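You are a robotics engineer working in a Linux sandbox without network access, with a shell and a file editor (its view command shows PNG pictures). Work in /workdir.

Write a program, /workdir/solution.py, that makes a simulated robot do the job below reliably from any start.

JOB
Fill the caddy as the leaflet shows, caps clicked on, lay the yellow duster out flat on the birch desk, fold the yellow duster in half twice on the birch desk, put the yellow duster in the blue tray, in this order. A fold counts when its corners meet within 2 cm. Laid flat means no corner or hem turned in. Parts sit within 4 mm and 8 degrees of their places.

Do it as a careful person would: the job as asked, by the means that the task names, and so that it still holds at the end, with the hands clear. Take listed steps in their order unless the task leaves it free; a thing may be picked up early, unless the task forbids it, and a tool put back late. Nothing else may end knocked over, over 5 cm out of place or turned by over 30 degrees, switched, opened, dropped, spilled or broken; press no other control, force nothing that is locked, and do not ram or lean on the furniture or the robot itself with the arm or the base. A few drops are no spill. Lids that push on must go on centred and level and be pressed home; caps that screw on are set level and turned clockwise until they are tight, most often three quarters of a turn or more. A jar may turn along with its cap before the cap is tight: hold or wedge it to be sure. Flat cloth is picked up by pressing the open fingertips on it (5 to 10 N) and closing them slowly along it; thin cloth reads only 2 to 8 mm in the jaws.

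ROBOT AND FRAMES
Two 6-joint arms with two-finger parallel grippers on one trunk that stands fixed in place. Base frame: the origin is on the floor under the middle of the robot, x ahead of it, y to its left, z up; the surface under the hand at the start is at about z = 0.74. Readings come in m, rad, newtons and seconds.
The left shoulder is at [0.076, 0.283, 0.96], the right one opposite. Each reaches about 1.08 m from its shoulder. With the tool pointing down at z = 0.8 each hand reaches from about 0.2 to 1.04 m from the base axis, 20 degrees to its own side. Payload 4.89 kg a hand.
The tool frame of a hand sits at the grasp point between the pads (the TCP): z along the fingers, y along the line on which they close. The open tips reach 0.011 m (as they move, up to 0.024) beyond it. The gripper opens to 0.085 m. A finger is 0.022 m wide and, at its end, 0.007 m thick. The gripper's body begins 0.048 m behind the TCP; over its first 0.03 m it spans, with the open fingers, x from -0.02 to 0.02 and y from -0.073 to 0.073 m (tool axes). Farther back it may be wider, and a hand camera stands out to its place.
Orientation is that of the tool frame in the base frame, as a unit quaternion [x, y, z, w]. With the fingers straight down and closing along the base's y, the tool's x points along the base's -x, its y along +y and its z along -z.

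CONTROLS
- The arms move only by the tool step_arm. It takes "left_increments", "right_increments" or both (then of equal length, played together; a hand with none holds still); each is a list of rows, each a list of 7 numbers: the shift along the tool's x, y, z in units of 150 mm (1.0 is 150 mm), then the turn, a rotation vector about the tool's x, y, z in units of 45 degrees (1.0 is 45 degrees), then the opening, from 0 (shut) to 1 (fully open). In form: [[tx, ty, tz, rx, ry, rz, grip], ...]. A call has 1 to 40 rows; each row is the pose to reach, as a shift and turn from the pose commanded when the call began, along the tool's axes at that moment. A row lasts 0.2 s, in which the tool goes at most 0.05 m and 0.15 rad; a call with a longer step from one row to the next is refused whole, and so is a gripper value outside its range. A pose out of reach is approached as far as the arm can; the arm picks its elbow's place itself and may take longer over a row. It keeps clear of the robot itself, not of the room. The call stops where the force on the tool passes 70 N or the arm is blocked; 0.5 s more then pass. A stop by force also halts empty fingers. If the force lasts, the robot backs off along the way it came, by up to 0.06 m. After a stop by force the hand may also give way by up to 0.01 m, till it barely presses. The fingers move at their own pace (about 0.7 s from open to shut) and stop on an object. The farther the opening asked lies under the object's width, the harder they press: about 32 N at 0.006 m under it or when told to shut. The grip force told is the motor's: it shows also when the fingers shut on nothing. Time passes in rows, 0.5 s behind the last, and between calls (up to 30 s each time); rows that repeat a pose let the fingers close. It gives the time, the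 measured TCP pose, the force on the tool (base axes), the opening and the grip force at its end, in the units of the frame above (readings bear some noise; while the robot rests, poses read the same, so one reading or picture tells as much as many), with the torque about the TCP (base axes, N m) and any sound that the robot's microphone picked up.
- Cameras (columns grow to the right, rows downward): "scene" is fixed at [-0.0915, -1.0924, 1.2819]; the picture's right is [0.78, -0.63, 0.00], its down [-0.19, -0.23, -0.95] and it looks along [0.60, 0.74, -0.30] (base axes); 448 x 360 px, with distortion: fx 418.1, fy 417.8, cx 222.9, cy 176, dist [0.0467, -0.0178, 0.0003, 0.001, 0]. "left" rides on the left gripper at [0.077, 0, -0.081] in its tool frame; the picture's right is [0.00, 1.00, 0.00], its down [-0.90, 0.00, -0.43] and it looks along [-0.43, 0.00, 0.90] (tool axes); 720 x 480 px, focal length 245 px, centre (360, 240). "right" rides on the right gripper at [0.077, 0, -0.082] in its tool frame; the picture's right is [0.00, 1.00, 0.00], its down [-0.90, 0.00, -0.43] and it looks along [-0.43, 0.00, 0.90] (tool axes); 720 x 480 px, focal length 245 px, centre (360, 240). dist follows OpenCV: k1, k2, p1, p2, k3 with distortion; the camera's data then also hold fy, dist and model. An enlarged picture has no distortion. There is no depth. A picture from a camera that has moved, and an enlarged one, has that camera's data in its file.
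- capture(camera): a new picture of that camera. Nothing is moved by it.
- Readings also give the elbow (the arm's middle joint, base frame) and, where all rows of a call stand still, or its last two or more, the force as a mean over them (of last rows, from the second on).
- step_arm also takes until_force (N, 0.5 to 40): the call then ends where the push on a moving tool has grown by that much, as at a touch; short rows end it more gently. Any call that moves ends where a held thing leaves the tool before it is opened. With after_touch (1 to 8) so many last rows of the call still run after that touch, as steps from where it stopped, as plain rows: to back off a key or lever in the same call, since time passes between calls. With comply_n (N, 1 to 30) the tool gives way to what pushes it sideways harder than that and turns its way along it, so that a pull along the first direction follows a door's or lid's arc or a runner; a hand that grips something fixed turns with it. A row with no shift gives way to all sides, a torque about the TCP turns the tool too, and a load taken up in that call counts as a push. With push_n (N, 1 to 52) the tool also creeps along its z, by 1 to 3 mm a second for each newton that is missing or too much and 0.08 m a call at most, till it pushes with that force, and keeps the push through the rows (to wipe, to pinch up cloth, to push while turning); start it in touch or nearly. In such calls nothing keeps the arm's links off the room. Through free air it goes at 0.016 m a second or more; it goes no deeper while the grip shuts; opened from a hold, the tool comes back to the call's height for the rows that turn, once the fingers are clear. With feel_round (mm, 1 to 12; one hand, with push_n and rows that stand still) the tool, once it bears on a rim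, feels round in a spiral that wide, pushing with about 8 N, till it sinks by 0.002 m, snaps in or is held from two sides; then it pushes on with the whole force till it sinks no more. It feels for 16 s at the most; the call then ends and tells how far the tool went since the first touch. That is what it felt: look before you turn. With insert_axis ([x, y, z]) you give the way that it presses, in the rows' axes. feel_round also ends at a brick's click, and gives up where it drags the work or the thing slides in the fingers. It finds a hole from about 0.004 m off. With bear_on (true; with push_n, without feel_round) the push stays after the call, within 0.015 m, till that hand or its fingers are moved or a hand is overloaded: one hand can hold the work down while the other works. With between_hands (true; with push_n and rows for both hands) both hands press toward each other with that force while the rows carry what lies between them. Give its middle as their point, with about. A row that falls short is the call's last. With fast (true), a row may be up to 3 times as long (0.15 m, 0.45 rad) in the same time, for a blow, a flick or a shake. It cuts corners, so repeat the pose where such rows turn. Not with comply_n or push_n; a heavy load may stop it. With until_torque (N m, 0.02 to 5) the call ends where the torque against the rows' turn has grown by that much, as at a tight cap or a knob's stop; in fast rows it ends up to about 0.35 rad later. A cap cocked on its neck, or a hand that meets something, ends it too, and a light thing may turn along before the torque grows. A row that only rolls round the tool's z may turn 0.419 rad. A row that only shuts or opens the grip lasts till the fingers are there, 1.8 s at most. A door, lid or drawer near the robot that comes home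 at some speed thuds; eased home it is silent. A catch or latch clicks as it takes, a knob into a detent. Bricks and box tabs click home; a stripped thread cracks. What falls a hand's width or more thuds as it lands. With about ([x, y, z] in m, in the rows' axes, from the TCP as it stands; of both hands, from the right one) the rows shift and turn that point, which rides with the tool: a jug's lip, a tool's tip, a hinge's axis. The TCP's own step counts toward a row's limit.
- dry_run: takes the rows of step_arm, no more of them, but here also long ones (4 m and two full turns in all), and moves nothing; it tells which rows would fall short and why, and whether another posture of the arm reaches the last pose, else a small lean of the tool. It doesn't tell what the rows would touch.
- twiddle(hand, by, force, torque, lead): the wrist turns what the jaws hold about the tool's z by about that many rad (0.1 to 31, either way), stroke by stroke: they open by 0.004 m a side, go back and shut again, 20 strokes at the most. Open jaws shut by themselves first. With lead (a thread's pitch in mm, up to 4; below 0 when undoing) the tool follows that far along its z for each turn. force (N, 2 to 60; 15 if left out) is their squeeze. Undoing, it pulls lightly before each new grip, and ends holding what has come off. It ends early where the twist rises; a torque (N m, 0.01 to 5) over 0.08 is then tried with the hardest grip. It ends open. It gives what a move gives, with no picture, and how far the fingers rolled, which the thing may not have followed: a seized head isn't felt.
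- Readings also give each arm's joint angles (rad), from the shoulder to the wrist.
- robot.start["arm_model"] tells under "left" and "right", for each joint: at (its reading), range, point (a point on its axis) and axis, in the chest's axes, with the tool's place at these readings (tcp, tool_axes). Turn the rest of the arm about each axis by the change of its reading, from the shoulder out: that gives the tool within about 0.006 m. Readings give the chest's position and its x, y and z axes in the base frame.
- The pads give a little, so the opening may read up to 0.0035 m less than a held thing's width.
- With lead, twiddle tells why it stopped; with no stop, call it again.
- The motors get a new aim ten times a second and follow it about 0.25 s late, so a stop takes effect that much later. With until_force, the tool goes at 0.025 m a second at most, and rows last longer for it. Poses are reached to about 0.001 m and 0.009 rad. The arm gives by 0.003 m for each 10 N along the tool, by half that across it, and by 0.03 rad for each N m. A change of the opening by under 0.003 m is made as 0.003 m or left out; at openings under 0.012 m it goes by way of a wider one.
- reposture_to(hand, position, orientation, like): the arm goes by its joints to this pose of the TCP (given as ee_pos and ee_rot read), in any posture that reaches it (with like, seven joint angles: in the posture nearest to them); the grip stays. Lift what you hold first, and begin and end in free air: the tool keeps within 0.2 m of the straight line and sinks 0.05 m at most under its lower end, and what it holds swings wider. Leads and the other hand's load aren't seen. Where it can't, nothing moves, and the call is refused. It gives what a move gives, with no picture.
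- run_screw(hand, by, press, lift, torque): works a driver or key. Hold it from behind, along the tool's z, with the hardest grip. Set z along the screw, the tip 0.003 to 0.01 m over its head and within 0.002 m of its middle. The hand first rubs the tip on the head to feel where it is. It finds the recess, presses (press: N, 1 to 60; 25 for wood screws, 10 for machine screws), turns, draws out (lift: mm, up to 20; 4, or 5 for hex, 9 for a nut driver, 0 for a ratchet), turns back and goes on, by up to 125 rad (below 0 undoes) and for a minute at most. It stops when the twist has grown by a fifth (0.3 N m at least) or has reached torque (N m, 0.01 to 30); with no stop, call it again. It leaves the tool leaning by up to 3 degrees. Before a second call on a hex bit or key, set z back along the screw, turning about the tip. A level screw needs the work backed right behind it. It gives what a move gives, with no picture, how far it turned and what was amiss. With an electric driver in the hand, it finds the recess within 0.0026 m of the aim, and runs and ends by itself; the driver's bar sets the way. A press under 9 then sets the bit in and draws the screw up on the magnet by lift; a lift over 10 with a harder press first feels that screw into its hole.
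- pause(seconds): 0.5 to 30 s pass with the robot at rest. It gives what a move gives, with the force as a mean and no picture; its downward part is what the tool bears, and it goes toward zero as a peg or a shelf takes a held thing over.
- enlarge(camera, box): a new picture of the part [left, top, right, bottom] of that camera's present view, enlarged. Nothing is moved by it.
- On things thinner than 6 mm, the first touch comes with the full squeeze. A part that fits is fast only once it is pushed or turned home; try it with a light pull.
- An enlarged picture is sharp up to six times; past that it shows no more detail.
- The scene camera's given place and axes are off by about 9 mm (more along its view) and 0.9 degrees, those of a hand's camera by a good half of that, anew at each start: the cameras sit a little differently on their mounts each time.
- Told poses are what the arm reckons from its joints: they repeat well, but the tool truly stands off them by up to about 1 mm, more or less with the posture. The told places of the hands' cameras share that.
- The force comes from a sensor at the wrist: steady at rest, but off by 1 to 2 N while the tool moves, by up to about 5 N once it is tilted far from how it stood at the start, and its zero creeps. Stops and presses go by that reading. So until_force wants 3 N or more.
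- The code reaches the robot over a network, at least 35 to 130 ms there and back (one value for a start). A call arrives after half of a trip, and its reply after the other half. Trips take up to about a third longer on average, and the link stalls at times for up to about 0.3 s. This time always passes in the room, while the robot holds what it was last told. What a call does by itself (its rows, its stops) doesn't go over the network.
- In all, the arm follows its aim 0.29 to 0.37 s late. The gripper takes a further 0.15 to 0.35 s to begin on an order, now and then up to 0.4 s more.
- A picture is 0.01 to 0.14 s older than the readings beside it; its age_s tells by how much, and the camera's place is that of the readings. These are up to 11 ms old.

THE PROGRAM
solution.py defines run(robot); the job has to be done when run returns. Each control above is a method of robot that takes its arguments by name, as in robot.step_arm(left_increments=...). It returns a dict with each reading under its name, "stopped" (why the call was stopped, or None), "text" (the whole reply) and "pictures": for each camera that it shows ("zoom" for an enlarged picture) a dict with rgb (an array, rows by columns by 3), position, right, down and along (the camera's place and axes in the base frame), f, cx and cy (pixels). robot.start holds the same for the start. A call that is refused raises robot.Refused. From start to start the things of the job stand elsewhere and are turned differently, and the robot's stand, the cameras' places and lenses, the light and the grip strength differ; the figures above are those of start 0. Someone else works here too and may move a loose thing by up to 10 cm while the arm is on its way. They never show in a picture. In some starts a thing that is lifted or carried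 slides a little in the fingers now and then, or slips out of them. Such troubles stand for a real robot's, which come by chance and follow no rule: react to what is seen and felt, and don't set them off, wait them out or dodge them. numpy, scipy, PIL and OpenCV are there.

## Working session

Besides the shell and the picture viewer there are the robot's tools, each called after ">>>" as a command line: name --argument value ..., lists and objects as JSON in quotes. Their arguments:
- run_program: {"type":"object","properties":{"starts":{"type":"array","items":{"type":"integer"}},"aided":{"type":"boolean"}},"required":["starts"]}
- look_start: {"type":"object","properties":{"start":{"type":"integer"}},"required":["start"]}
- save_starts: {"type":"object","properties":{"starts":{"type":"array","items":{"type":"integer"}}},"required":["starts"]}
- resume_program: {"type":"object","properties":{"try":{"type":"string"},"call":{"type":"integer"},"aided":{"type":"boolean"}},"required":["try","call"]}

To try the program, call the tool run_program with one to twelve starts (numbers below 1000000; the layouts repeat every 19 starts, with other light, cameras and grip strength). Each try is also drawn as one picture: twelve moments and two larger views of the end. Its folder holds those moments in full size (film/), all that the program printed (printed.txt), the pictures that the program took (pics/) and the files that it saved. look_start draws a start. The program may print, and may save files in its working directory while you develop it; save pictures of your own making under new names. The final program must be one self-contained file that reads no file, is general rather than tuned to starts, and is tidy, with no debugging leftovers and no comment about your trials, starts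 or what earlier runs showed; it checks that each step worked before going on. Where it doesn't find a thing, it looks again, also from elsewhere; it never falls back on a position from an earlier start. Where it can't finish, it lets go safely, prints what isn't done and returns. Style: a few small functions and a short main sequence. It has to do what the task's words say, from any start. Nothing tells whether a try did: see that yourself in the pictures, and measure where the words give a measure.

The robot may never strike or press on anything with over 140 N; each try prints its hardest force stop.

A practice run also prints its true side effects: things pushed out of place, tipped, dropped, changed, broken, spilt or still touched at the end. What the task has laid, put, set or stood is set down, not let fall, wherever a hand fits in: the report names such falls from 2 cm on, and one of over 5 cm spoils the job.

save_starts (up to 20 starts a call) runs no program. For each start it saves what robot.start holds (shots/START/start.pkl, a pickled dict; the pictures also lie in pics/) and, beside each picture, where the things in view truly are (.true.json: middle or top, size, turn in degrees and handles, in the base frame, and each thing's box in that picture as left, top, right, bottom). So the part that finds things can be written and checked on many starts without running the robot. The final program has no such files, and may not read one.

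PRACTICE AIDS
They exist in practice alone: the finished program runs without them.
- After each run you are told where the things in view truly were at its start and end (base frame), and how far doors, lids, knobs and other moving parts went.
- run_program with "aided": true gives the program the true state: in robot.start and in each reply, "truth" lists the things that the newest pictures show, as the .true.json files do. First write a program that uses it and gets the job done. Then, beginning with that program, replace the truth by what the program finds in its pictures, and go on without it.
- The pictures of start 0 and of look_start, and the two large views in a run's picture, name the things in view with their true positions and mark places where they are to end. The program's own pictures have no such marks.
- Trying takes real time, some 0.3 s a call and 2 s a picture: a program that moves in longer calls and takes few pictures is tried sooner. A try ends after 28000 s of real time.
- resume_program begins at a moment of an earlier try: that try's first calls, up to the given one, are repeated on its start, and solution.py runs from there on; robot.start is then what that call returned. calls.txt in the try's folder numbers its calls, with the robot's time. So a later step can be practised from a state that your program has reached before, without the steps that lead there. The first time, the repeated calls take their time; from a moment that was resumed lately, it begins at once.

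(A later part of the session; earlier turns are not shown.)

```bash
cd /workdir; tail -30 runs/036_start8/log.txt | cut -c1-250; echo; ls runs | tail -30
```

```text
    ~~~~~~~~^^^^^^^^^^^^
  File "solution.py", line 1319, in lay_flat
    drawn = open_out(arms, lane, outline, drawn, stale)
  File "solution.py", line 1301, in open_out
    if worth > 0.3 and (drawn := spread(arms, lane, first, second, kind in ("side", "any"))) is not None:
                                 ~~~~~~^^^^^^^^^^^^^^^^^^^^^^^^^^^^^^^^^^^^^^^^^^^^^^^^^^^^
  File "solution.py", line 1238, in spread
    if not pinch(arms, poses, {hand: grip.inward for hand, grip in grips.items()}):
           ~~~~~^^^^^^^^^^^^^^^^^^^^^^^^^^^^^^^^^^^^^^^^^^^^^^^^^^^^^^^^^^^^^^^^^^
  File "solution.py", line 1173, in pinch
    together(arms, [{hand: but(p, z=0.89) for hand, p in poses.items()}])
    ~~~~~~~~^^^^^^^^^^^^^^^^^^^^^^^^^^^^^^^^^^^^^^^^^^^^^^^^^^^^^^^^^^^^^
  File "solution.py", line 1149, in together
    return arms.move(**{hand: [step[hand] for step in steps] for hand in steps[0]}, **options)
           ~~~~~~~~~^^^^^^^^^^^^^^^^^^^^^^^^^^^^^^^^^^^^^^^^^^^^^^^^^^^^^^^^^^^^^^^^^^^^^^^^^^
  File "solution.py", line 594, in move
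    self.now = self.robot.step_arm(**self.rows({hand: path[:count] for hand, path in paths.items()}), **options)
               ~~~~~~~~~~~~~~~~~~~^^^^^^^^^^^^^^^^^^^^^^^^^^^^^^^^^^^^^^^^^^^^^^^^^^^^^^^^^^^^^^^^^^^^^^^^^^^^^^
  File "solution.py", line 56, in f
    CALLS[0] += 1; return getattr(s.r, k)(**kw)
                          ~~~~~~~~~~~~~~~^^^^^^
           ~~~~~~~~~~~~^^
Refused: row 1 steps farther than a row can; nothing moved

  #1515 t=3492.9 re=13278 l n=2 aim=[0.592, 0.112, 0.95, -0.0, -0.0, 1.339, 0.04] d=[-0.2, -0.2, 0.2] F=[0.4, 0.9, -1.3] op=0.04 gf=0.0  
  #1515 t=3492.9 re=13278 r n=2 aim=[0.738, -0.076, 0.95, -0.004, 0.003, 2.867, 0.04] d=[-0.5, 0.0, 0.5] F=[1.5, -1.3, 0.5] op=0.04 gf=0.0  

029_start0
030_start14
031_start14
032_start0
032_start1
032_start10
032_start11
032_start2
032_start3
032_start4
032_start5
032_start6
032_start7
032_start8
032_start9
033_start0
034_start0
035_start0
036_start10
036_start11
036_start12
036_start13
036_start14
036_start15
036_start16
036_start17
036_start18
036_start7
036_start8
036_start9
```

```bash
cd /workdir; for s in 7 8 9 11 12 14; do echo "== $s"; grep -E "^(STATE (gripped|laid)|GAPS|RUMPLED|FILLED)" runs/036_start$s/log.txt | head -22 | cut -c1-220; done
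```

```text
== 7
FILLED 160 329.6 [0.778, 0.483, 0.774] 1.432
GAPS 0.35 0.35 [349, 344, 350, 348, 493, 490] 0.98 0.752 [[0.485, 0.236, 0.741], [0.496, -0.113, 0.742], [0.84, -0.107, 0.752], [0.833, 0.243, 0.752]]
GAPS 0.35 0.35 [345, 348, 349, 338, 485, 491] 0.96 0.752 [[0.434, 0.23, 0.717], [0.428, -0.115, 0.734], [0.776, -0.113, 0.751], [0.771, 0.236, 0.752]]
STATE gripped [[424, 228, 14], [428, -115, 14], [776, -113, 11], [771, 236, 12]] 491 [(0.0017, 29.1), (0.0017, 28.4)]
STATE laid [[758, 216, 38], [758, -98, 38], [774, -112, 11], [790, 234, 13]] 346 [(0.0017, 29.0), (0.0017, 28.8)]
GAPS 0.175 0.35 [340, 4, 347, 16, 341, 346] 0.5 0.765 [[0.776, 0.228, 0.76], [0.771, -0.112, 0.749], [0.775, -0.113, 0.75], [0.79, 0.234, 0.753]]
GAPS 0.35 0.175 [336, 5, 343, 15, 336, 344] 0.5 0.765 [[0.828, 0.013, 0.76], [0.494, -0.029, 0.748], [0.495, -0.034, 0.75], [0.837, 0.002, 0.753]]
GAPS 0.35 0.175 [341, 5, 351, 14, 343, 349] 0.5 0.763 [[0.767, -0.012, 0.76], [0.427, -0.022, 0.731], [0.425, -0.027, 0.729], [0.776, -0.021, 0.753]]
GAPS 0.35 0.175 [332, 6, 341, 13, 334, 339] 0.49 0.763 [[0.76, -0.014, 0.76], [0.43, -0.021, 0.718], [0.429, -0.027, 0.716], [0.768, -0.022, 0.753]]
STATE gripped [[752, -9, 11], [421, -17, 13], [426, -8, 6], [757, -19, 13]] 336 [(0.0032, 28.4), (0.0035, 5.0)]
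STATE laid [[764, -16, 9], [756, -12, 30], [757, -5, 25], [764, -22, 10]] 24 [(0.0032, 28.8), (0.0041, 5.4)]
GAPS 0.175 0.175 [12, 12, 3, 6, 4, 15] 0.26 0.765 [[0.763, -0.017, 0.747], [0.774, -0.011, 0.749], [0.765, -0.02, 0.749], [0.764, -0.023, 0.749]]
GAPS 0.175 0.175 [12, 12, 3, 6, 4, 15] 0.26 0.764 [[0.502, -0.015, 0.747], [0.509, -0.025, 0.749], [0.499, -0.017, 0.749], [0.496, -0.016, 0.749]]
GAPS 0.175 0.175 [15, 12, 17, 14, 3, 24] 0.25 0.764 [[0.423, -0.019, 0.734], [0.429, -0.031, 0.741], [0.422, -0.022, 0.736], [0.427, -0.019, 0.72]]
STATE gripped [[421, -20, 14], [430, -30, 20], [420, -22, 18], [420, -13, 10]] 22 [(0.0853, 0.1), (0.0052, 28.2)]
GAPS tray [14, 16, 5, 7, 4, 21] 0.26 0.768 [[0.743, -0.411, 0.75], [0.753, -0.401, 0.753], [0.739, -0.409, 0.752], [0.736, -0.414, 0.751]]
== 8
FILLED 175 351.8 [0.741, 0.424, 0.774] -1.725
GAPS 0.35 0.35 [355, 351, 339, 353, 500, 488] 0.98 0.751 [[0.437, -0.103, 0.741], [0.437, 0.252, 0.744], [0.788, 0.253, 0.75], [0.79, -0.086, 0.741]]
GAPS 0.35 0.35 [353, 350, 337, 335, 487, 485] 0.94 0.752 [[0.39, -0.117, 0.713], [0.379, 0.236, 0.731], [0.729, 0.231, 0.749], [0.724, -0.106, 0.741]]
RUMPLED
GAPS 0.35 0.35 [349, 336, 337, 340, 489, 474] 0.96 0.752 [[0.773, -0.084, 0.745], [0.751, 0.265, 0.744], [0.415, 0.25, 0.745], [0.433, -0.087, 0.751]]
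GAPS 0.35 0.35 [349, 341, 336, 346, 491, 478] 0.97 0.75 [[0.725, -0.114, 0.745], [0.72, 0.235, 0.744], [0.379, 0.235, 0.732], [0.379, -0.101, 0.739]]
GAPS 0.35 0.35 [347, 308, 340, 314, 469, 457] 0.88 0.75 [[0.7, -0.115, 0.745], [0.695, 0.232, 0.744], [0.39, 0.234, 0.695], [0.389, -0.106, 0.701]]
RUMPLED
GAPS 0.35 0.35 [336, 333, 332, 331, 480, 461] 0.95 0.758 [[0.767, -0.098, 0.746], [0.763, 0.238, 0.75], [0.43, 0.244, 0.741], [0.436, -0.088, 0.751]]
GAPS 0.35 0.35 [332, 335, 330, 342, 480, 467] 0.95 0.754 [[0.718, -0.114, 0.746], [0.717, 0.218, 0.75], [0.382, 0.229, 0.73], [0.376, -0.101, 0.742]]
STATE gripped [[718, -114, 6], [717, 218, 10], [379, 230, 14], [376, -102, 10]] 483 [(0.0019, 30.2), (0.0019, 25.5)]
STATE laid [[729, -115, 6], [724, 219, 10], [709, 216, 38], [703, -92, 30]] 334 [(0.0016, 29.3), (0.0019, 25.1)]
GAPS 0.175 0.35 [333, 17, 333, 20, 344, 322] 0.5 0.762 [[0.728, -0.115, 0.746], [0.723, 0.218, 0.75], [0.718, 0.229, 0.762], [0.711, -0.104, 0.749]]
GAPS 0.35 0.175 [334, 16, 333, 19, 344, 324] 0.49 0.763 [[0.436, -0.023, 0.747], [0.77, 0.0, 0.75], [0.779, 0.005, 0.763], [0.446, -0.006, 0.749]]
GAPS 0.35 0.175 [326, 15, 339, 25, 334, 331] 0.48 0.763 [[0.382, -0.029, 0.714], [0.706, -0.017, 0.75], [0.713, -0.013, 0.763], [0.375, -0.013, 0.733]]
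RUMPLED
GAPS 0.35 0.35 [344, 331, 330, 342, 473, 478] 0.96 0.757 [[0.771, -0.104, 0.741], [0.757, 0.24, 0.747], [0.426, 0.221, 0.741], [0.429, -0.109, 0.753]]
GAPS 0.35 0.35 [344, 343, 323, 342, 478, 478] 0.95 0.753 [[0.718, -0.119, 0.741], [0.725, 0.225, 0.747], [0.382, 0.222, 0.74], [0.376, -0.101, 0.726]]
RUMPLED
== 9
FILLED 177 369.9 [0.733, 0.554, 0.774] -1.501
GAPS 0.35 0.35 [347, 339, 347, 348, 490, 486] 0.97 0.751 [[0.774, -0.039, 0.741], [0.756, 0.308, 0.745], [0.417, 0.297, 0.743], [0.426, -0.05, 0.741]]
GAPS 0.35 0.35 [342, 336, 346, 342, 483, 483] 0.94 0.752 [[0.724, -0.044, 0.741], [0.719, 0.298, 0.745], [0.383, 0.298, 0.72], [0.382, -0.048, 0.723]]
RUMPLED
== 11
FILLED 160 323.1 [0.734, 0.474, 0.774] -1.902
GAPS 0.35 0.35 [346, 343, 337, 344, 485, 483] 0.97 0.755 [[0.438, 0.312, 0.745], [0.784, 0.312, 0.741], [0.782, -0.031, 0.744], [0.445, -0.032, 0.749]]
GAPS 0.35 0.35 [333, 342, 348, 342, 479, 485] 0.96 0.752 [[0.389, 0.294, 0.715], [0.721, 0.295, 0.741], [0.725, -0.047, 0.746], [0.377, -0.047, 0.742]]
RUMPLED
GAPS 0.35 0.35 [344, 342, 308, 336, 483, 456] 0.95 0.755 [[0.458, -0.045, 0.748], [0.449, 0.299, 0.741], [0.791, 0.306, 0.742], [0.792, -0.002, 0.755]]
GAPS 0.35 0.35 [342, 345, 316, 338, 489, 458] 0.96 0.755 [[0.382, -0.052, 0.748], [0.386, 0.29, 0.741], [0.731, 0.291, 0.743], [0.719, -0.025, 0.755]]
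GAPS 0.35 0.35 [343, 320, 317, 302, 463, 442] 0.88 0.755 [[0.397, -0.053, 0.697], [0.391, 0.29, 0.706], [0.709, 0.287, 0.743], [0.693, -0.03, 0.755]]
RUMPLED
GAPS 0.35 0.35 [335, 339, 323, 325, 487, 447] 0.94 0.752 [[0.429, -0.029, 0.745], [0.764, -0.009, 0.749], [0.759, 0.33, 0.741], [0.437, 0.296, 0.741]]
GAPS 0.35 0.35 [334, 337, 322, 327, 484, 448] 0.93 0.753 [[0.382, -0.054, 0.726], [0.715, -0.04, 0.749], [0.715, 0.297, 0.741], [0.394, 0.273, 0.73]]
STATE gripped [[376, -48, 16], [715, -40, 9], [715, 297, 1], [394, 273, 4]] 484 [(0.0015, 39.3), (0.0015, 39.8)]
STATE laid [[695, -27, 41], [724, -41, 10], [722, 298, 1], [694, 281, 19]] 339 [(0.0015, 39.5), (0.0015, 40.2)]
GAPS 0.175 0.35 [20, 340, 35, 331, 346, 326] 0.51 0.764 [[0.704, -0.047, 0.756], [0.722, -0.041, 0.749], [0.724, 0.299, 0.741], [0.697, 0.284, 0.758]]
GAPS 0.35 0.175 [20, 338, 35, 329, 346, 322] 0.51 0.764 [[0.443, 0.046, 0.753], [0.453, 0.028, 0.749], [0.789, 0.065, 0.741], [0.77, 0.089, 0.758]]
GAPS 0.35 0.175 [19, 347, 35, 333, 350, 331] 0.5 0.763 [[0.376, 0.047, 0.732], [0.379, 0.03, 0.741], [0.726, 0.046, 0.741], [0.708, 0.071, 0.758]]
STATE gripped [[370, 49, 6], [380, 33, 13], [723, 46, 1], [705, 70, 18]] 353 [(0.0025, 39.4), (0.0025, 37.6)]
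STATE laid [[714, 64, 24], [707, 49, 34], [740, 43, 1], [722, 70, 16]] 47 [(0.0025, 39.9), (0.0025, 36.6)]
GAPS 0.175 0.175 [16, 25, 32, 12, 28, 28] 0.27 0.767 [[0.718, 0.059, 0.749], [0.715, 0.043, 0.746], [0.74, 0.043, 0.741], [0.724, 0.069, 0.753]]
GAPS 0.175 0.175 [15, 26, 32, 12, 28, 28] 0.26 0.767 [[0.465, 0.063, 0.749], [0.45, 0.067, 0.746], [0.449, 0.041, 0.741], [0.475, 0.056, 0.753]]
GAPS 0.175 0.175 [21, 37, 36, 10, 33, 31] 0.26 0.765 [[0.393, 0.052, 0.746], [0.375, 0.058, 0.737], [0.396, 0.035, 0.717], [0.401, 0.047, 0.751]]
STATE gripped [[396, 50, 14], [373, 52, 14], [391, 47, 13], [404, 47, 24]] 33 [(0.0853, 0.1), (0.0043, 39.6)]
GAPS tray [26, 30, 35, 12, 38, 28] 0.28 0.771 [[0.669, -0.298, 0.752], [0.661, -0.323, 0.75], [0.69, -0.33, 0.745], [0.676, -0.302, 0.761]]
== 12
FILLED 184 372.0 [0.735, 0.44, 0.774] -1.166
GAPS 0.35 0.35 [347, 346, 344, 352, 491, 490] 0.99 0.751 [[0.434, -0.087, 0.743], [0.436, 0.26, 0.742], [0.782, 0.26, 0.748], [0.786, -0.084, 0.742]]
GAPS 0.35 0.35 [346, 337, 342, 338, 482, 482] 0.93 0.751 [[0.387, -0.108, 0.716], [0.382, 0.238, 0.717], [0.718, 0.241, 0.748], [0.724, -0.101, 0.742]]
RUMPLED
GAPS 0.35 0.35 [330, 322, 331, 347, 479, 462] 0.98 0.762 [[0.773, 0.248, 0.746], [0.726, -0.079, 0.762], [0.405, -0.059, 0.741], [0.426, 0.272, 0.745]]
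GAPS 0.35 0.35 [329, 303, 343, 347, 472, 461] 0.94 0.762 [[0.725, 0.245, 0.746], [0.697, -0.083, 0.762], [0.398, -0.094, 0.714], [0.378, 0.249, 0.726]]
RUMPLED
GAPS 0.35 0.35 [322, 323, 340, 341, 494, 442] 0.96 0.756 [[0.781, -0.099, 0.746], [0.46, -0.068, 0.749], [0.436, 0.255, 0.741], [0.776, 0.242, 0.751]]
GAPS 0.35 0.35 [324, 326, 323, 338, 482, 443] 0.93 0.756 [[0.725, -0.098, 0.748], [0.401, -0.079, 0.749], [0.388, 0.245, 0.712], [0.709, 0.24, 0.751]]
RUMPLED
GAPS 0.35 0.35 [334, 333, 345, 345, 497, 461] 0.93 0.752 [[0.802, 0.266, 0.741], [0.468, 0.256, 0.741], [0.441, -0.076, 0.747], [0.786, -0.079, 0.741]]
GAPS 0.35 0.35 [339, 332, 344, 343, 494, 466] 0.94 0.752 [[0.739, 0.237, 0.741], [0.4, 0.233, 0.741], [0.376, -0.098, 0.723], [0.72, -0.106, 0.741]]
GAPS 0.35 0.35 [326, 332, 314, 345, 472, 459] 0.89 0.748 [[0.714, 0.238, 0.741], [0.388, 0.232, 0.721], [0.386, -0.099, 0.695], [0.697, -0.107, 0.741]]
RUMPLED
GAPS 0.35 0.35 [344, 338, 333, 333, 497, 455] 0.96 0.752 [[0.781, 0.278, 0.742], [0.438, 0.244, 0.741], [0.451, -0.094, 0.741], [0.782, -0.055, 0.741]]
GAPS 0.35 0.35 [335, 337, 334, 337, 491, 458] 0.95 0.753 [[0.725, 0.254, 0.742], [0.39, 0.237, 0.731], [0.385, -0.1, 0.718], [0.718, -0.083, 0.741]]
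GAPS 0.35 0.35 [334, 339, 319, 338, 480, 459] 0.92 0.755 [[0.713, 0.251, 0.743], [0.379, 0.239, 0.73], [0.386, -0.099, 0.701], [0.703, -0.087, 0.741]]
RUMPLED
GAPS 0.35 0.35 [332, 328, 338, 348, 499, 451] 0.95 0.755 [[0.801, -0.079, 0.748], [0.469, -0.065, 0.755], [0.435, 0.261, 0.741], [0.773, 0.268, 0.742]]
GAPS 0.35 0.35 [333, 329, 314, 348, 479, 456] 0.93 0.755 [[0.735, -0.092, 0.748], [0.402, -0.08, 0.755], [0.398, 0.247, 0.716], [0.711, 0.256, 0.742]]
RUMPLED
== 14
FILLED 161 322.0 [0.735, 0.507, 0.774] -0.868
GAPS 0.35 0.35 [353, 351, 348, 352, 497, 495] 0.99 0.748 [[0.434, -0.085, 0.741], [0.787, -0.081, 0.742], [0.783, 0.27, 0.741], [0.435, 0.267, 0.748]]
GAPS 0.35 0.35 [346, 349, 349, 351, 493, 493] 0.96 0.747 [[0.382, -0.1, 0.723], [0.728, -0.096, 0.742], [0.726, 0.253, 0.741], [0.377, 0.251, 0.729]]
STATE gripped [[375, -95, 14], [728, -96, 2], [726, 253, 1], [375, 246, 11]] 494 [(0.002, 29.0), (0.002, 28.7)]
STATE laid [[708, -77, 35], [747, -94, 3], [726, 253, 4], [710, 231, 35]] 348 [(0.0017, 28.8), (0.0017, 28.8)]
GAPS 0.175 0.35 [38, 347, 9, 332, 339, 341] 0.5 0.77 [[0.722, -0.084, 0.77], [0.747, -0.093, 0.742], [0.726, 0.254, 0.742], [0.719, 0.247, 0.743]]
GAPS 0.35 0.175 [28, 336, 11, 323, 331, 327] 0.49 0.768 [[0.46, -0.011, 0.763], [0.457, -0.031, 0.743], [0.79, 0.014, 0.741], [0.781, 0.02, 0.743]]
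GAPS 0.35 0.175 [32, 346, 10, 338, 347, 338] 0.5 0.762 [[0.387, -0.004, 0.759], [0.388, -0.023, 0.733], [0.734, 0.001, 0.741], [0.725, 0.006, 0.743]]
GAPS 0.35 0.175 [44, 340, 10, 349, 358, 332] 0.48 0.759 [[0.369, 0.021, 0.744], [0.387, -0.013, 0.721], [0.727, -0.003, 0.741], [0.718, 0.002, 0.743]]
RUMPLED
```

```bash
cd /workdir; for s in 16 18; do echo "== $s"; grep -vE "^  #" runs/036_start$s/log.txt | grep -E "^(grasp|still|spot|SHORT|CMP (settled|placed)|Trouble|mouth)" | cut -c1-200 | tail -45; done; nproc; free -g
```

```text
== 16
still 1.86 [1.6, -0.2, -1.7]
mouth [0.65, 0.81]
CMP settled mister cap [0.484, 0.409, 0.753] [-0.1, -0.8, -0.2] tilt 89 90
grasp mister cap -0.0055 [0.47, 0.409, 0.767, 0.037, -0.65, 0.016, 0.042] 0.0118
still 1.81 [1.6, -0.2, -1.9]
mouth [0.65, 0.83]
CMP settled mister cap [0.484, 0.409, 0.753] [-0.1, -0.9, -0.1] tilt 89 90
grasp mister cap -0.0052 [0.47, 0.409, 0.767, 0.03, -0.651, 0.013, 0.042] 0.012
still 1.8 [1.9, -0.3, -2.5]
mouth [0.65, 0.82]
CMP settled mister cap [0.484, 0.409, 0.753] [-0.1, -1.0, -0.0] tilt 89 90
grasp mister cap -0.0052 [0.47, 0.408, 0.767, 0.032, -0.648, 0.014, 0.042] 0.012
still 1.83 [1.4, 0.0, -1.5]
mouth [0.65, 0.83]
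CMP settled mister cap [0.484, 0.409, 0.752] [-0.3, -0.8, -0.6] tilt 89 90
grasp mister cap -0.0066 [0.47, 0.409, 0.767, 0.035, -0.655, 0.015, 0.042] 0.0106
still 1.8 [1.9, -0.2, -1.4]
mouth [0.65, 0.84]
CMP settled mister cap [0.484, 0.409, 0.753] [-0.3, -0.9, 0.4] tilt 89 90
grasp mister cap -0.0052 [0.47, 0.409, 0.768, 0.03, -0.655, 0.013, 0.042] 0.012
still 1.82 [1.8, -0.0, -2.0]
mouth [0.65, 0.84]
CMP settled mister cap [0.484, 0.409, 0.753] [-0.2, -0.8, -0.5] tilt 90 90
grasp mister cap -0.0062 [0.47, 0.409, 0.767, 0.03, -0.662, 0.013, 0.042] 0.0111
still 1.85 [1.9, -0.2, -1.8]
mouth [0.65, 0.83]
CMP settled mister cap [0.484, 0.409, 0.753] [-0.3, -1.0, -0.4] tilt 89 90
grasp mister cap -0.0057 [0.47, 0.408, 0.767, 0.032, -0.653, 0.014, 0.042] 0.0115
still 1.82 [1.5, 0.1, -1.2]
mouth [0.65, 0.83]
CMP settled mister cap [0.484, 0.409, 0.753] [-0.1, -1.1, -0.1] tilt 89 90
grasp mister cap -0.0053 [0.47, 0.408, 0.767, 0.035, -0.657, 0.015, 0.042] 0.012
still 1.84 [2.0, 0.1, -2.4]
mouth [0.84, 0.65]
CMP settled mister cap [0.484, 0.409, 0.753] [-0.2, -0.7, 0.2] tilt 89 90
grasp mister cap -0.0053 [0.47, 0.409, 0.767, 0.039, -0.661, 0.017, 0.042] 0.012
still 1.86 [1.6, -0.3, -2.1]
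mouth [0.65, 0.84]
CMP settled mister cap [0.484, 0.409, 0.752] [-0.1, -0.7, -0.6] tilt 89 90
grasp mister cap -0.0065 [0.47, 0.409, 0.767, 0.031, -0.653, 0.013, 0.042] 0.0108
still 1.86 [1.8, -0.7, -1.6]
mouth [0.65, 0.82]
CMP settled mister cap [0.484, 0.409, 0.753] [-0.0, -0.8, -0.3] tilt 89 90
grasp mister cap -0.0059 [0.47, 0.409, 0.767, 0.036, -0.653, 0.016, 0.042] 0.0114
still 1.84 [1.3, -0.2, -1.4]
== 18
mouth [0.65, 0.86]
mouth [0.65, 0.65]
CMP settled mister bottle [0.615, 0.319, 0.799] [0.5, -0.4, 0.0] tilt 0 0
grasp mister bottle 0.0083 [0.615, 0.319, 0.816, 0.0, -0.0, -0.175, 0.053] 0.012
still 1.64 [-1.0, 0.1, 1.8]
SHORT mister bottle 0.2
CMP placed 1.61 [0.6, -1.3, -1.0] mister bottle [0.747, 0.442, 0.797] [0.9, -0.2, -1.0] tilt 0 0
CMP settled swab tube [0.655, 0.471, 0.754] [0.4, -0.4, 0.6] tilt 90 90
grasp swab tube -0.0272 [0.676, 0.478, 0.767, -0.34, 0.64, 0.022, 0.043] -0.007
2
               total        used        free      shared  buff/cache   available
Mem:               3           0           3           0           0           3
Swap:              0           0           0
```

```bash
cd /workdir; grep -n -A12 "^still 1.86 \[1.6, -0.2, -1.7\]" runs/036_start16/log.txt | cut -c1-260 | head -30; grep -E "CMP survey|CMP placed" runs/036_start18/log.txt | cut -c1-200; ls runs/036_start18 runs/036_start18/film | head -40; cat tools/mont.py
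```

```text
94:still 1.86 [1.6, -0.2, -1.7]
95-  #74 t=150.9 re=243 l n=32 aim=[0.47, 0.408, 0.767, 0.031, -0.659, 0.013, 0.042] d=[-31.8, -1.2, 152.4] F=[-1.3, 0.9, -1.7] op=0.0425 gf=0.1 ['left hand out of reach, approached as far as the arm can: row 1 (row 1: the arm would meet the robot'] 
96-  #75 t=151.9 re=244 l n=1 aim=[0.436, 0.407, 0.923, 0.029, -0.632, -0.082, 0.042] d=[1.1, 0.1, -1.1] F=[-1.4, 1.2, -1.1] op=0.0425 gf=0.1  
97-  #76 t=153.2 re=246 l n=5 aim=[0.436, 0.407, 0.811, 0.031, -0.659, 0.013, 0.042] d=[1.1, 0.6, 110.1] F=[-1.4, 1.2, -1.4] op=0.0425 gf=0.1 ['left hand out of reach, approached as far as the arm can: row 3 (row 3: the arm would meet the robot'] 
98-  #77 t=157.8 re=251 l n=19 aim=[0.492, 0.427, 0.92, 0.0, 0.0, -2.0, 0.085] d=[-0.3, 0.4, -0.3] F=[-0.3, 0.1, 0.3] op=0.0853 gf=0.0  
99-  #79 t=161.7 re=257 l n=15 aim=[0.464, 0.409, 0.92, 0.0, 0.0, -0.0, 0.085] d=[0.3, 0.2, 0.0] F=[0.4, -0.2, -0.2] op=0.0853 gf=0.2  
100-  #81 t=165.6 re=262 l n=15 aim=[0.492, 0.391, 0.92, 0.0, 0.0, 2.0, 0.085] d=[0.0, 0.1, -0.2] F=[-0.4, -0.1, -0.2] op=0.0853 gf=0.0  
101-find mister cap [((1.25), 7), ((1.27), 6), ((1.85), 89), ((0.91), 90), ((0.9), 79), ((1.62), 93), ((1.82), 91), ((1.78), 91), ((0.93), 89), ((1.86), 89)]
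102-mouth [0.65, 0.81]
103-CMP close mister cap [0.484, 0.409, 0.753] [-0.1, -0.8, -0.2] tilt 89 90
104-CMP settled mister cap [0.484, 0.409, 0.753] [-0.1, -0.8, -0.2] tilt 89 90
105-grasp mister cap -0.0055 [0.47, 0.409, 0.767, 0.037, -0.65, 0.016, 0.042] 0.0118
106-  #83 t=172.0 re=271 l n=24 aim=[0.436, 0.407, 0.812, 0.037, -0.65, 0.016, 0.042] d=[2.2, -0.4, 108.3] F=[-1.1, 0.7, -0.9] op=0.0425 gf=0.0 ['left hand out of reach, approached as far as the arm can: row 20 (row 20: the arm would meet the rob'] 
CMP survey air blower [0.468, 0.254, 0.806] [1.8, -0.7, 1.1] tilt 0 0
CMP survey mister bottle [0.615, 0.319, 0.8] [0.9, 0.1, 1.1] tilt 1 0
CMP survey swab tube [0.655, 0.471, 0.756] [0.3, -0.6, 3.3] tilt 91 90
CMP survey brush [0.583, 0.364, 0.802] [1.7, 0.1, 0.2] tilt 0 0
CMP survey mister cap [0.54, 0.433, 0.762] [0.8, -0.6, 1.8] tilt 0 0
CMP survey tube cap [0.488, 0.35, 0.759] [1.9, -0.7, 1.7] tilt 3 0
CMP placed 1.61 [0.6, -1.3, -1.0] mister bottle [0.747, 0.442, 0.797] [0.9, -0.2, -1.0] tilt 0 0
runs/036_start18:
calls.txt
film
film.png
log.txt
p01_hover.jpg
p02_check.jpg
pics
printed.txt
solution.py
v00.pkl
v03.pkl

runs/036_start18/film:
00_0s.png
01_6s.png
02_16s.png
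03_22s.png
04_28s.png
05_47s.png
06_54s.png
07_65s.png
08_73s.png
09_81s.png
10_95s.png
11_98s.png
import sys,cv2,numpy as np
def mont(files,out,cols=3,scale=1.0,labels=None):
    ims=[]
    for i,f in enumerate(files):
        im=cv2.imread(f) if isinstance(f,str) else f.copy()
        im=cv2.resize(im,None,fx=scale,fy=scale,interpolation=cv2.INTER_AREA if scale<1 else cv2.INTER_CUBIC)
        lab=labels[i] if labels else (f[-28:] if isinstance(f,str) else str(i))
        cv2.putText(im,lab,(4,14),cv2.FONT_HERSHEY_SIMPLEX,0.45,(0,0,0),3);cv2.putText(im,lab,(4,14),cv2.FONT_HERSHEY_SIMPLEX,0.45,(255,255,255),1)
        ims.append(im)
    h=max(i.shape[0] for i in ims);w=max(i.shape[1] for i in ims)
    rows=(len(ims)+cols-1)//cols
    M=np.zeros((rows*h,cols*w,3),np.uint8)
    for i,im in enumerate(ims):
        M[i//cols*h:i//cols*h+im.shape[0],i%cols*w:i%cols*w+im.shape[1]]=im
    cv2.imwrite(out,M)
if __name__=='__main__':
    mont(sys.argv[4:],sys.argv[1],int(sys.argv[2]),float(sys.argv[3]))
```

View /workdir/runs/036_start18/p02_check.jpg

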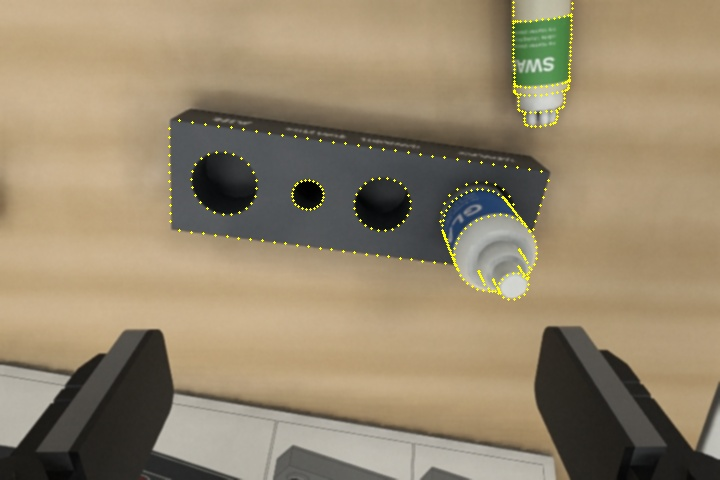

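```bash
cd /workdir; sed -n 90,96p runs/036_start16/log.txt | cut -c1-330; grep -h "meet the rob" runs/036_start*/log.txt runs/032_start*/log.txt | cut -c1-140 | awk '{print $4,$6,$7,$8,$9,$10,$11,$12}' | sort | uniq -c | sort -rn | head -30; grep -n "074\|^74\|#74" runs/036_start16/calls.txt | head -3 | cut -c1-400
```

```text
CMP close mister cap [0.484, 0.409, 0.753] [-0.2, -0.9, -0.2] tilt 89 90
CMP settled mister cap [0.484, 0.409, 0.753] [-0.2, -0.9, -0.2] tilt 89 90
grasp mister cap -0.0055 [0.47, 0.408, 0.767, 0.031, -0.659, 0.013, 0.042] 0.0118
  #72 t=149.9 re=241 l n=24 aim=[0.436, 0.407, 0.811, 0.031, -0.659, 0.013, 0.042] d=[2.7, 0.8, 109.3] F=[-1.2, 1.0, -1.2] op=0.0425 gf=0.0 ['left hand out of reach, approached as far as the arm can: row 20 (row 20: the arm would meet the rob'] 
still 1.86 [1.6, -0.2, -1.7]
  #74 t=150.9 re=243 l n=32 aim=[0.47, 0.408, 0.767, 0.031, -0.659, 0.013, 0.042] d=[-31.8, -1.2, 152.4] F=[-1.3, 0.9, -1.7] op=0.0425 gf=0.1 ['left hand out of reach, approached as far as the arm can: row 1 (row 1: the arm would meet the robot'] 
  #75 t=151.9 re=244 l n=1 aim=[0.436, 0.407, 0.923, 0.029, -0.632, -0.082, 0.042] d=[1.1, 0.1, -1.1] F=[-1.4, 1.2, -1.1] op=0.0425 gf=0.1  
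      2 l aim=[0.436, 0.407, 0.812, 0.037, -0.65, 0.016, 0.042]
      2 l aim=[0.436, 0.407, 0.812, 0.032, -0.648, 0.014, 0.042]
      2 l aim=[0.436, 0.407, 0.812, 0.03, -0.655, 0.013, 0.042]
      2 l aim=[0.436, 0.407, 0.812, 0.03, -0.651, 0.013, 0.042]
      2 l aim=[0.436, 0.407, 0.811, 0.036, -0.653, 0.016, 0.042]
      2 l aim=[0.436, 0.407, 0.811, 0.035, -0.655, 0.015, 0.042]
      2 l aim=[0.436, 0.407, 0.811, 0.032, -0.653, 0.014, 0.042]
      2 l aim=[0.436, 0.407, 0.811, 0.031, -0.659, 0.013, 0.042]
      2 l aim=[0.436, 0.407, 0.811, 0.031, -0.653, 0.013, 0.042]
      2 l aim=[0.436, 0.406, 0.812, 0.035, -0.657, 0.015, 0.042]
      2 l aim=[0.435, 0.407, 0.812, 0.039, -0.661, 0.017, 0.042]
      2 l aim=[0.435, 0.407, 0.811, 0.03, -0.662, 0.013, 0.042]
      1 l aim=[0.47, 0.409, 0.768, 0.03, -0.655, 0.013, 0.042]
      1 l aim=[0.47, 0.409, 0.767, 0.039, -0.661, 0.017, 0.042]
      1 l aim=[0.47, 0.409, 0.767, 0.037, -0.65, 0.016, 0.042]
      1 l aim=[0.47, 0.409, 0.767, 0.036, -0.653, 0.016, 0.042]
      1 l aim=[0.47, 0.409, 0.767, 0.035, -0.655, 0.015, 0.042]
      1 l aim=[0.47, 0.409, 0.767, 0.031, -0.653, 0.013, 0.042]
      1 l aim=[0.47, 0.409, 0.767, 0.03, -0.662, 0.013, 0.042]
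      1 l aim=[0.47, 0.409, 0.767, 0.03, -0.651, 0.013, 0.042]
      1 l aim=[0.47, 0.408, 0.767, 0.035, -0.657, 0.015, 0.042]
      1 l aim=[0.47, 0.408, 0.767, 0.032, -0.653, 0.014, 0.042]
      1 l aim=[0.47, 0.408, 0.767, 0.032, -0.648, 0.014, 0.042]
      1 l aim=[0.47, 0.408, 0.767, 0.031, -0.659, 0.013, 0.042]
      1 l aim=[0.436, 0.408, 0.922, 0.032, -0.626, -0.074, 0.042]
      1 l aim=[0.436, 0.406, 0.923, 0.031, -0.63, 0.09, 0.042]
      1 l aim=[0.436, 0.406, 0.923, 0.028, -0.626, 0.101, 0.042]
      1 l aim=[0.436, 0.405, 0.923, 0.038, -0.625, 0.116, 0.042]
74:74 150.9 s step_arm
```

```bash
cd /workdir; for d in runs/03[2345]_start*; do echo "== $d"; grep -E "^(STATE (gripped|laid)|GAPS 0.175)" $d/log.txt | head -7 | cut -c1-150; done | head -120; grep -A14 "^def fold_over" runs/032_start0/solution.py; grep -A14 "^def fold_over" runs/034_start0/solution.py
```

```text
== runs/032_start0
STATE gripped [[367, 42, 8], [382, 29, 14], [732, 50, 1], [720, 44, 3]] 365 [(0.0103, 29.1), (0.0024, 30.5)]
STATE laid [[723, 63, 26], [713, 49, 29], [737, 50, 1], [727, 44, 2]] 37 [(0.0032, 5.2), (0.0024, 30.0)]
STATE gripped [[392, 67, 18], [374, 79, 13], [390, 60, 19], [382, 70, 17]] 26 [(0.0852, 0.1), (0.0043, 32.0)]
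== runs/032_start1
STATE gripped [[778, 35, 2], [769, 46, 19], [420, 33, 9], [456, 45, 0]] 358 [(0.0023, 35.1), (0.0026, 35.1)]
STATE laid [[784, 35, 1], [783, 46, 8], [773, 50, 28], [746, 58, 11]] 46 [(0.0023, 34.7), (0.0026, 34.4)]
STATE gripped [[424, 60, 15], [431, 60, 16], [433, 61, 18], [448, 89, 4]] 39 [(0.0851, 0.1), (0.0076, 8.7)]
== runs/032_start10
STATE gripped [[417, -114, 9], [760, -90, 16], [773, -111, 8], [450, -104, 1]] 356 [(0.0028, 39.4), (0.0028, 39.7)]
STATE laid [[768, -100, 29], [765, -89, 13], [778, -111, 5], [745, -95, 8]] 37 [(0.0028, 39.9), (0.0028, 39.7)]
STATE gripped [[436, -88, 18], [448, -83, 12], [433, -86, 16], [452, -60, 5]] 35 [(0.0851, 0.1), (0.0067, 13.4)]
== runs/032_start11
== runs/032_start2
STATE gripped [[366, -101, 14], [708, -89, 4], [716, -88, 1], [370, -83, 3]] 350 [(0.0092, 31.1), (0.0024, 32.3)]
STATE laid [[710, -81, 39], [711, -89, 5], [716, -89, 1], [713, -62, 27]] 39 [(0.0027, 10.6), (0.0024, 32.2)]
STATE gripped [[380, -48, 23], [378, -36, 15], [378, -37, 14], [398, -44, 22]] 23 [(0.0853, 0.0), (0.0044, 33.1)]
== runs/032_start3
STATE gripped [[376, -13, 14], [730, -2, 1], [718, -20, 6], [366, -15, 17]] 365 [(0.0036, 22.7), (0.0029, 22.7)]
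STATE laid [[725, -3, 34], [735, -2, 1], [723, -20, 6], [729, -6, 38]] 38 [(0.0036, 23.0), (0.0031, 23.0)]
STATE gripped [[375, 21, 15], [383, 23, 8], [365, 32, 5], [376, 10, 16]] 27 [(0.0852, 0.1), (0.0065, 22.5)]
== runs/032_start4
STATE gripped [[725, 2, 5], [386, -3, 8], [374, -16, 18], [713, 4, 18]] 352 [(0.0032, 35.2), (0.0028, 34.1)]
STATE laid [[727, 1, 3], [707, 9, 22], [712, -4, 35], [719, 1, 14]] 36 [(0.0028, 35.2), (0.0028, 34.7)]
STATE gripped [[395, 16, 13], [404, 32, 11], [391, 14, 20], [389, 17, 15]] 24 [(0.0852, 0.1), (0.0064, 13.3)]
STATE gripped [[727, -5, 5], [721, -11, 1], [371, -20, 16], [377, -12, 9]] 356 [(0.0084, 11.2), (0.0024, 34.6)]
STATE laid [[736, -4, 4], [732, -9, 1], [720, -8, 34], [720, 1, 27]] 35 [(0.0024, 35.0), (0.0024, 35.1)]
STATE gripped [[385, 17, 14], [378, 21, 13], [376, 18, 17], [383, 26, 13]] 11 [(0.0852, 0.1), (0.0064, 11.4)]
== runs/032_start5
== runs/032_start6
STATE gripped [[377, -68, 16], [718, -48, 16], [727, -57, 1], [375, -58, 10]] 352 [(0.0032, 33.5), (0.0029, 34.2)]
STATE laid [[711, -55, 32], [725, -50, 18], [733, -58, 1], [717, -44, 30]] 38 [(0.0029, 34.4), (0.0029, 34.2)]
STATE gripped [[386, -28, 11], [402, -35, 19], [395, -39, 7], [398, -31, 16]] 19 [(0.0851, 0.0), (0.0072, 12.5)]
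== runs/032_start7
STATE gripped [[430, -31, 14], [426, -29, 11], [783, -17, 1], [779, -17, 4]] 357 [(0.0035, 29.5), (0.0035, 27.0)]
STATE laid [[763, -14, 29], [771, -8, 32], [789, -16, 1], [786, -16, 6]] 38 [(0.0029, 28.4), (0.0029, 25.5)]
STATE gripped [[425, 10, 16], [428, 10, 17], [428, 3, 17], [426, 3, 19]] 8 [(0.0853, 0.0), (0.0052, 28.7)]
== runs/032_start8
STATE gripped [[380, -19, 7], [722, -26, 3], [721, -35, 8], [373, -35, 16]] 349 [(0.0029, 27.6), (0.0024, 29.8)]
STATE laid [[708, -11, 22], [722, -27, 3], [722, -36, 8], [708, -27, 34]] 34 [(0.0029, 27.2), (0.0024, 29.7)]
STATE gripped [[385, 11, 15], [383, 5, 15], [373, 4, 19], [377, 5, 19]] 14 [(0.0852, 0.0), (0.0053, 29.2)]
== runs/032_start9
STATE gripped [[719, 41, 1], [714, 61, 1], [380, 50, -19], [375, 29, 12]] 344 [(0.0023, 28.7), (0.0017, 23.7)]
STATE laid [[726, 40, 1], [721, 60, 1], [710, 67, 19], [715, 43, 31]] 36 [(0.0023, 28.4), (0.0017, 23.6)]
STATE gripped [[373, 70, 17], [394, 69, 10], [392, 74, 16], [364, 72, 16]] 31 [(0.0853, 0.1), (0.0044, 28.7)]
== runs/033_start0
STATE gripped [[720, -53, 2], [387, -35, 6], [375, 284, 7], [726, 296, 1]] 482 [(0.0024, 31.9), (0.0019, 32.1)]
STATE laid [[735, -51, 1], [697, -30, 25], [712, 277, 27], [725, 299, 1]] 350 [(0.0019, 31.7), (0.0019, 32.0)]
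== runs/034_start0
STATE gripped [[719, -53, 2], [387, -34, 7], [374, 289, 13], [725, 296, 1]] 486 [(0.0019, 31.7), (0.0019, 31.7)]
STATE laid [[720, -53, 3], [696, -31, 27], [709, 281, 34], [728, 297, 1]] 350 [(0.0016, 31.7), (0.0019, 31.4)]
== runs/035_start0
STATE gripped [[719, -53, 2], [386, -34, 6], [375, 284, 8], [725, 296, 1]] 482 [(0.0024, 32.0), (0.0019, 32.0)]
STATE laid [[732, -55, 1], [696, -30, 24], [711, 276, 28], [726, 297, 1]] 352 [(0.0019, 31.7), (0.0019, 32.1)]
STATE gripped [[375, 41, 15], [389, 47, 12], [726, 45, 3], [727, 42, 1]] 352 [(0.0029, 31.0), (0.0029, 31.2)]
STATE laid [[715, 55, 37], [701, 53, 23], [733, 45, 3], [734, 42, 1]] 43 [(0.0032, 31.6), (0.0029, 31.7)]
STATE gripped [[372, 44, 19], [371, 46, 16], [377, 38, 19], [376, 40, 17]] 10 [(0.0852, 0.1), (0.0053, 32.0)]
def fold_over(arms, lane, corners):
    """Take the strip's overhanging end by its corners and lay it on the far end."""
    tips, shifts = {}, {}
    for hand, (near, far) in sides_of(corners).items():
        tips[hand], along = overhanging(lane, hand, near, far), unit(far - near)
        shifts[hand] = (2 * (far - tips[hand]) @ along - SIDE - 0.01) * along + 0.014 * UP
    if not take_overhang(arms, tips):
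        return False
    together(arms, [{hand: arching(hand, tips[hand], shifts[hand], part) for hand in SIDES} for part in np.arange(1, 17) / 16], step=0.03)
    state(arms, 'laid')  # dev
    opened = {hand: arching(hand, tips[hand], shifts[hand], 1.0, 0.02) for hand in SIDES}
    together(arms, [opened, opened, {hand: but(p, (0.01, SIDES[hand] * 0.05, 0.02)) for hand, p in opened.items()}], step=0.01)
    return True


def fold_over(arms, lane, corners):
    """Take the overhanging end by its corners and lay it on the far end, the hands rolling over with it."""
    tips, shifts = {}, {}
    for hand, (near, far) in sides_of(corners).items():
        tips[hand], along = overhanging(lane, hand, near, far), unit(far - near)
        shifts[hand] = (2 * (far - tips[hand]) @ along - SIDE - 0.01) * along + 0.014 * UP
    last_lean = 0.4 if norm(corners[0] - corners[3]) > 0.25 else 0.7

    def at(part, gap=0.0):
        return {hand: pointing(hand, tips[hand] + part * shifts[hand] + 0.145 * abs(np.sin(np.pi * part)) ** 0.9 * UP, BEARING + 0.25 * part,
                               np.interp(part, (0, 0.8), (1.05, last_lean)), gap, 2.6 * min(1, 1.15 * part)) for hand in SIDES}

    if not take_overhang(arms, tips):
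        return False
    together(arms, [at(part) for part in np.arange(1, 17) / 16], step=0.03)
```

```bash
cd /workdir; ls runs/036_start14/*laid* runs/036_start7/*laid* runs/036_start8/*laid* runs/036_start11/*laid*; grep -h "^lane" runs/036_start*/log.txt | awk '{print $3,$5,$6}' | sort | uniq -c | sort -rn | head -14
```

```text
runs/036_start11/c101_laid.jpg
runs/036_start11/c102_laid.jpg
runs/036_start11/c108_laid.jpg
runs/036_start11/c109_laid.jpg
runs/036_start14/c30_laid.jpg
runs/036_start14/c31_laid.jpg
runs/036_start7/c31_laid.jpg
runs/036_start7/c32_laid.jpg
runs/036_start7/c39_laid.jpg
runs/036_start7/c40_laid.jpg
runs/036_start8/c80_laid.jpg
runs/036_start8/c81_laid.jpg
    116 0.085, 0.22 0.402
     83 0.07, 0.24 0.3995
     69 0.075, 0.23500000000000001 0.4
     66 0.055, 0.26 0.4
     51 0.05, 0.26 0.4
     47 0.13, 0.23 0.4
     46 0.075, 0.23500000000000001 0.4005
     37 0.025, 0.24 0.4005
     34 -0.02, 0.23500000000000001 0.4495
     28 0.13, 0.23 0.3995
     23 0.055, 0.26 0.4005
     23 0.025, 0.24 0.4
     21 0.08, 0.22 0.402
     20 0.135, 0.23500000000000001 0.4
```

```bash
cd /workdir; python3 tools/mont.py view/m.png 3 0.85 runs/036_start14/c30_laid.jpg runs/036_start14/c31_laid.jpg runs/036_start14/look32.jpg runs/036_start7/c31_laid.jpg runs/036_start7/c32_laid.jpg runs/036_start7/look33.jpg
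```

```text
(no output)
```

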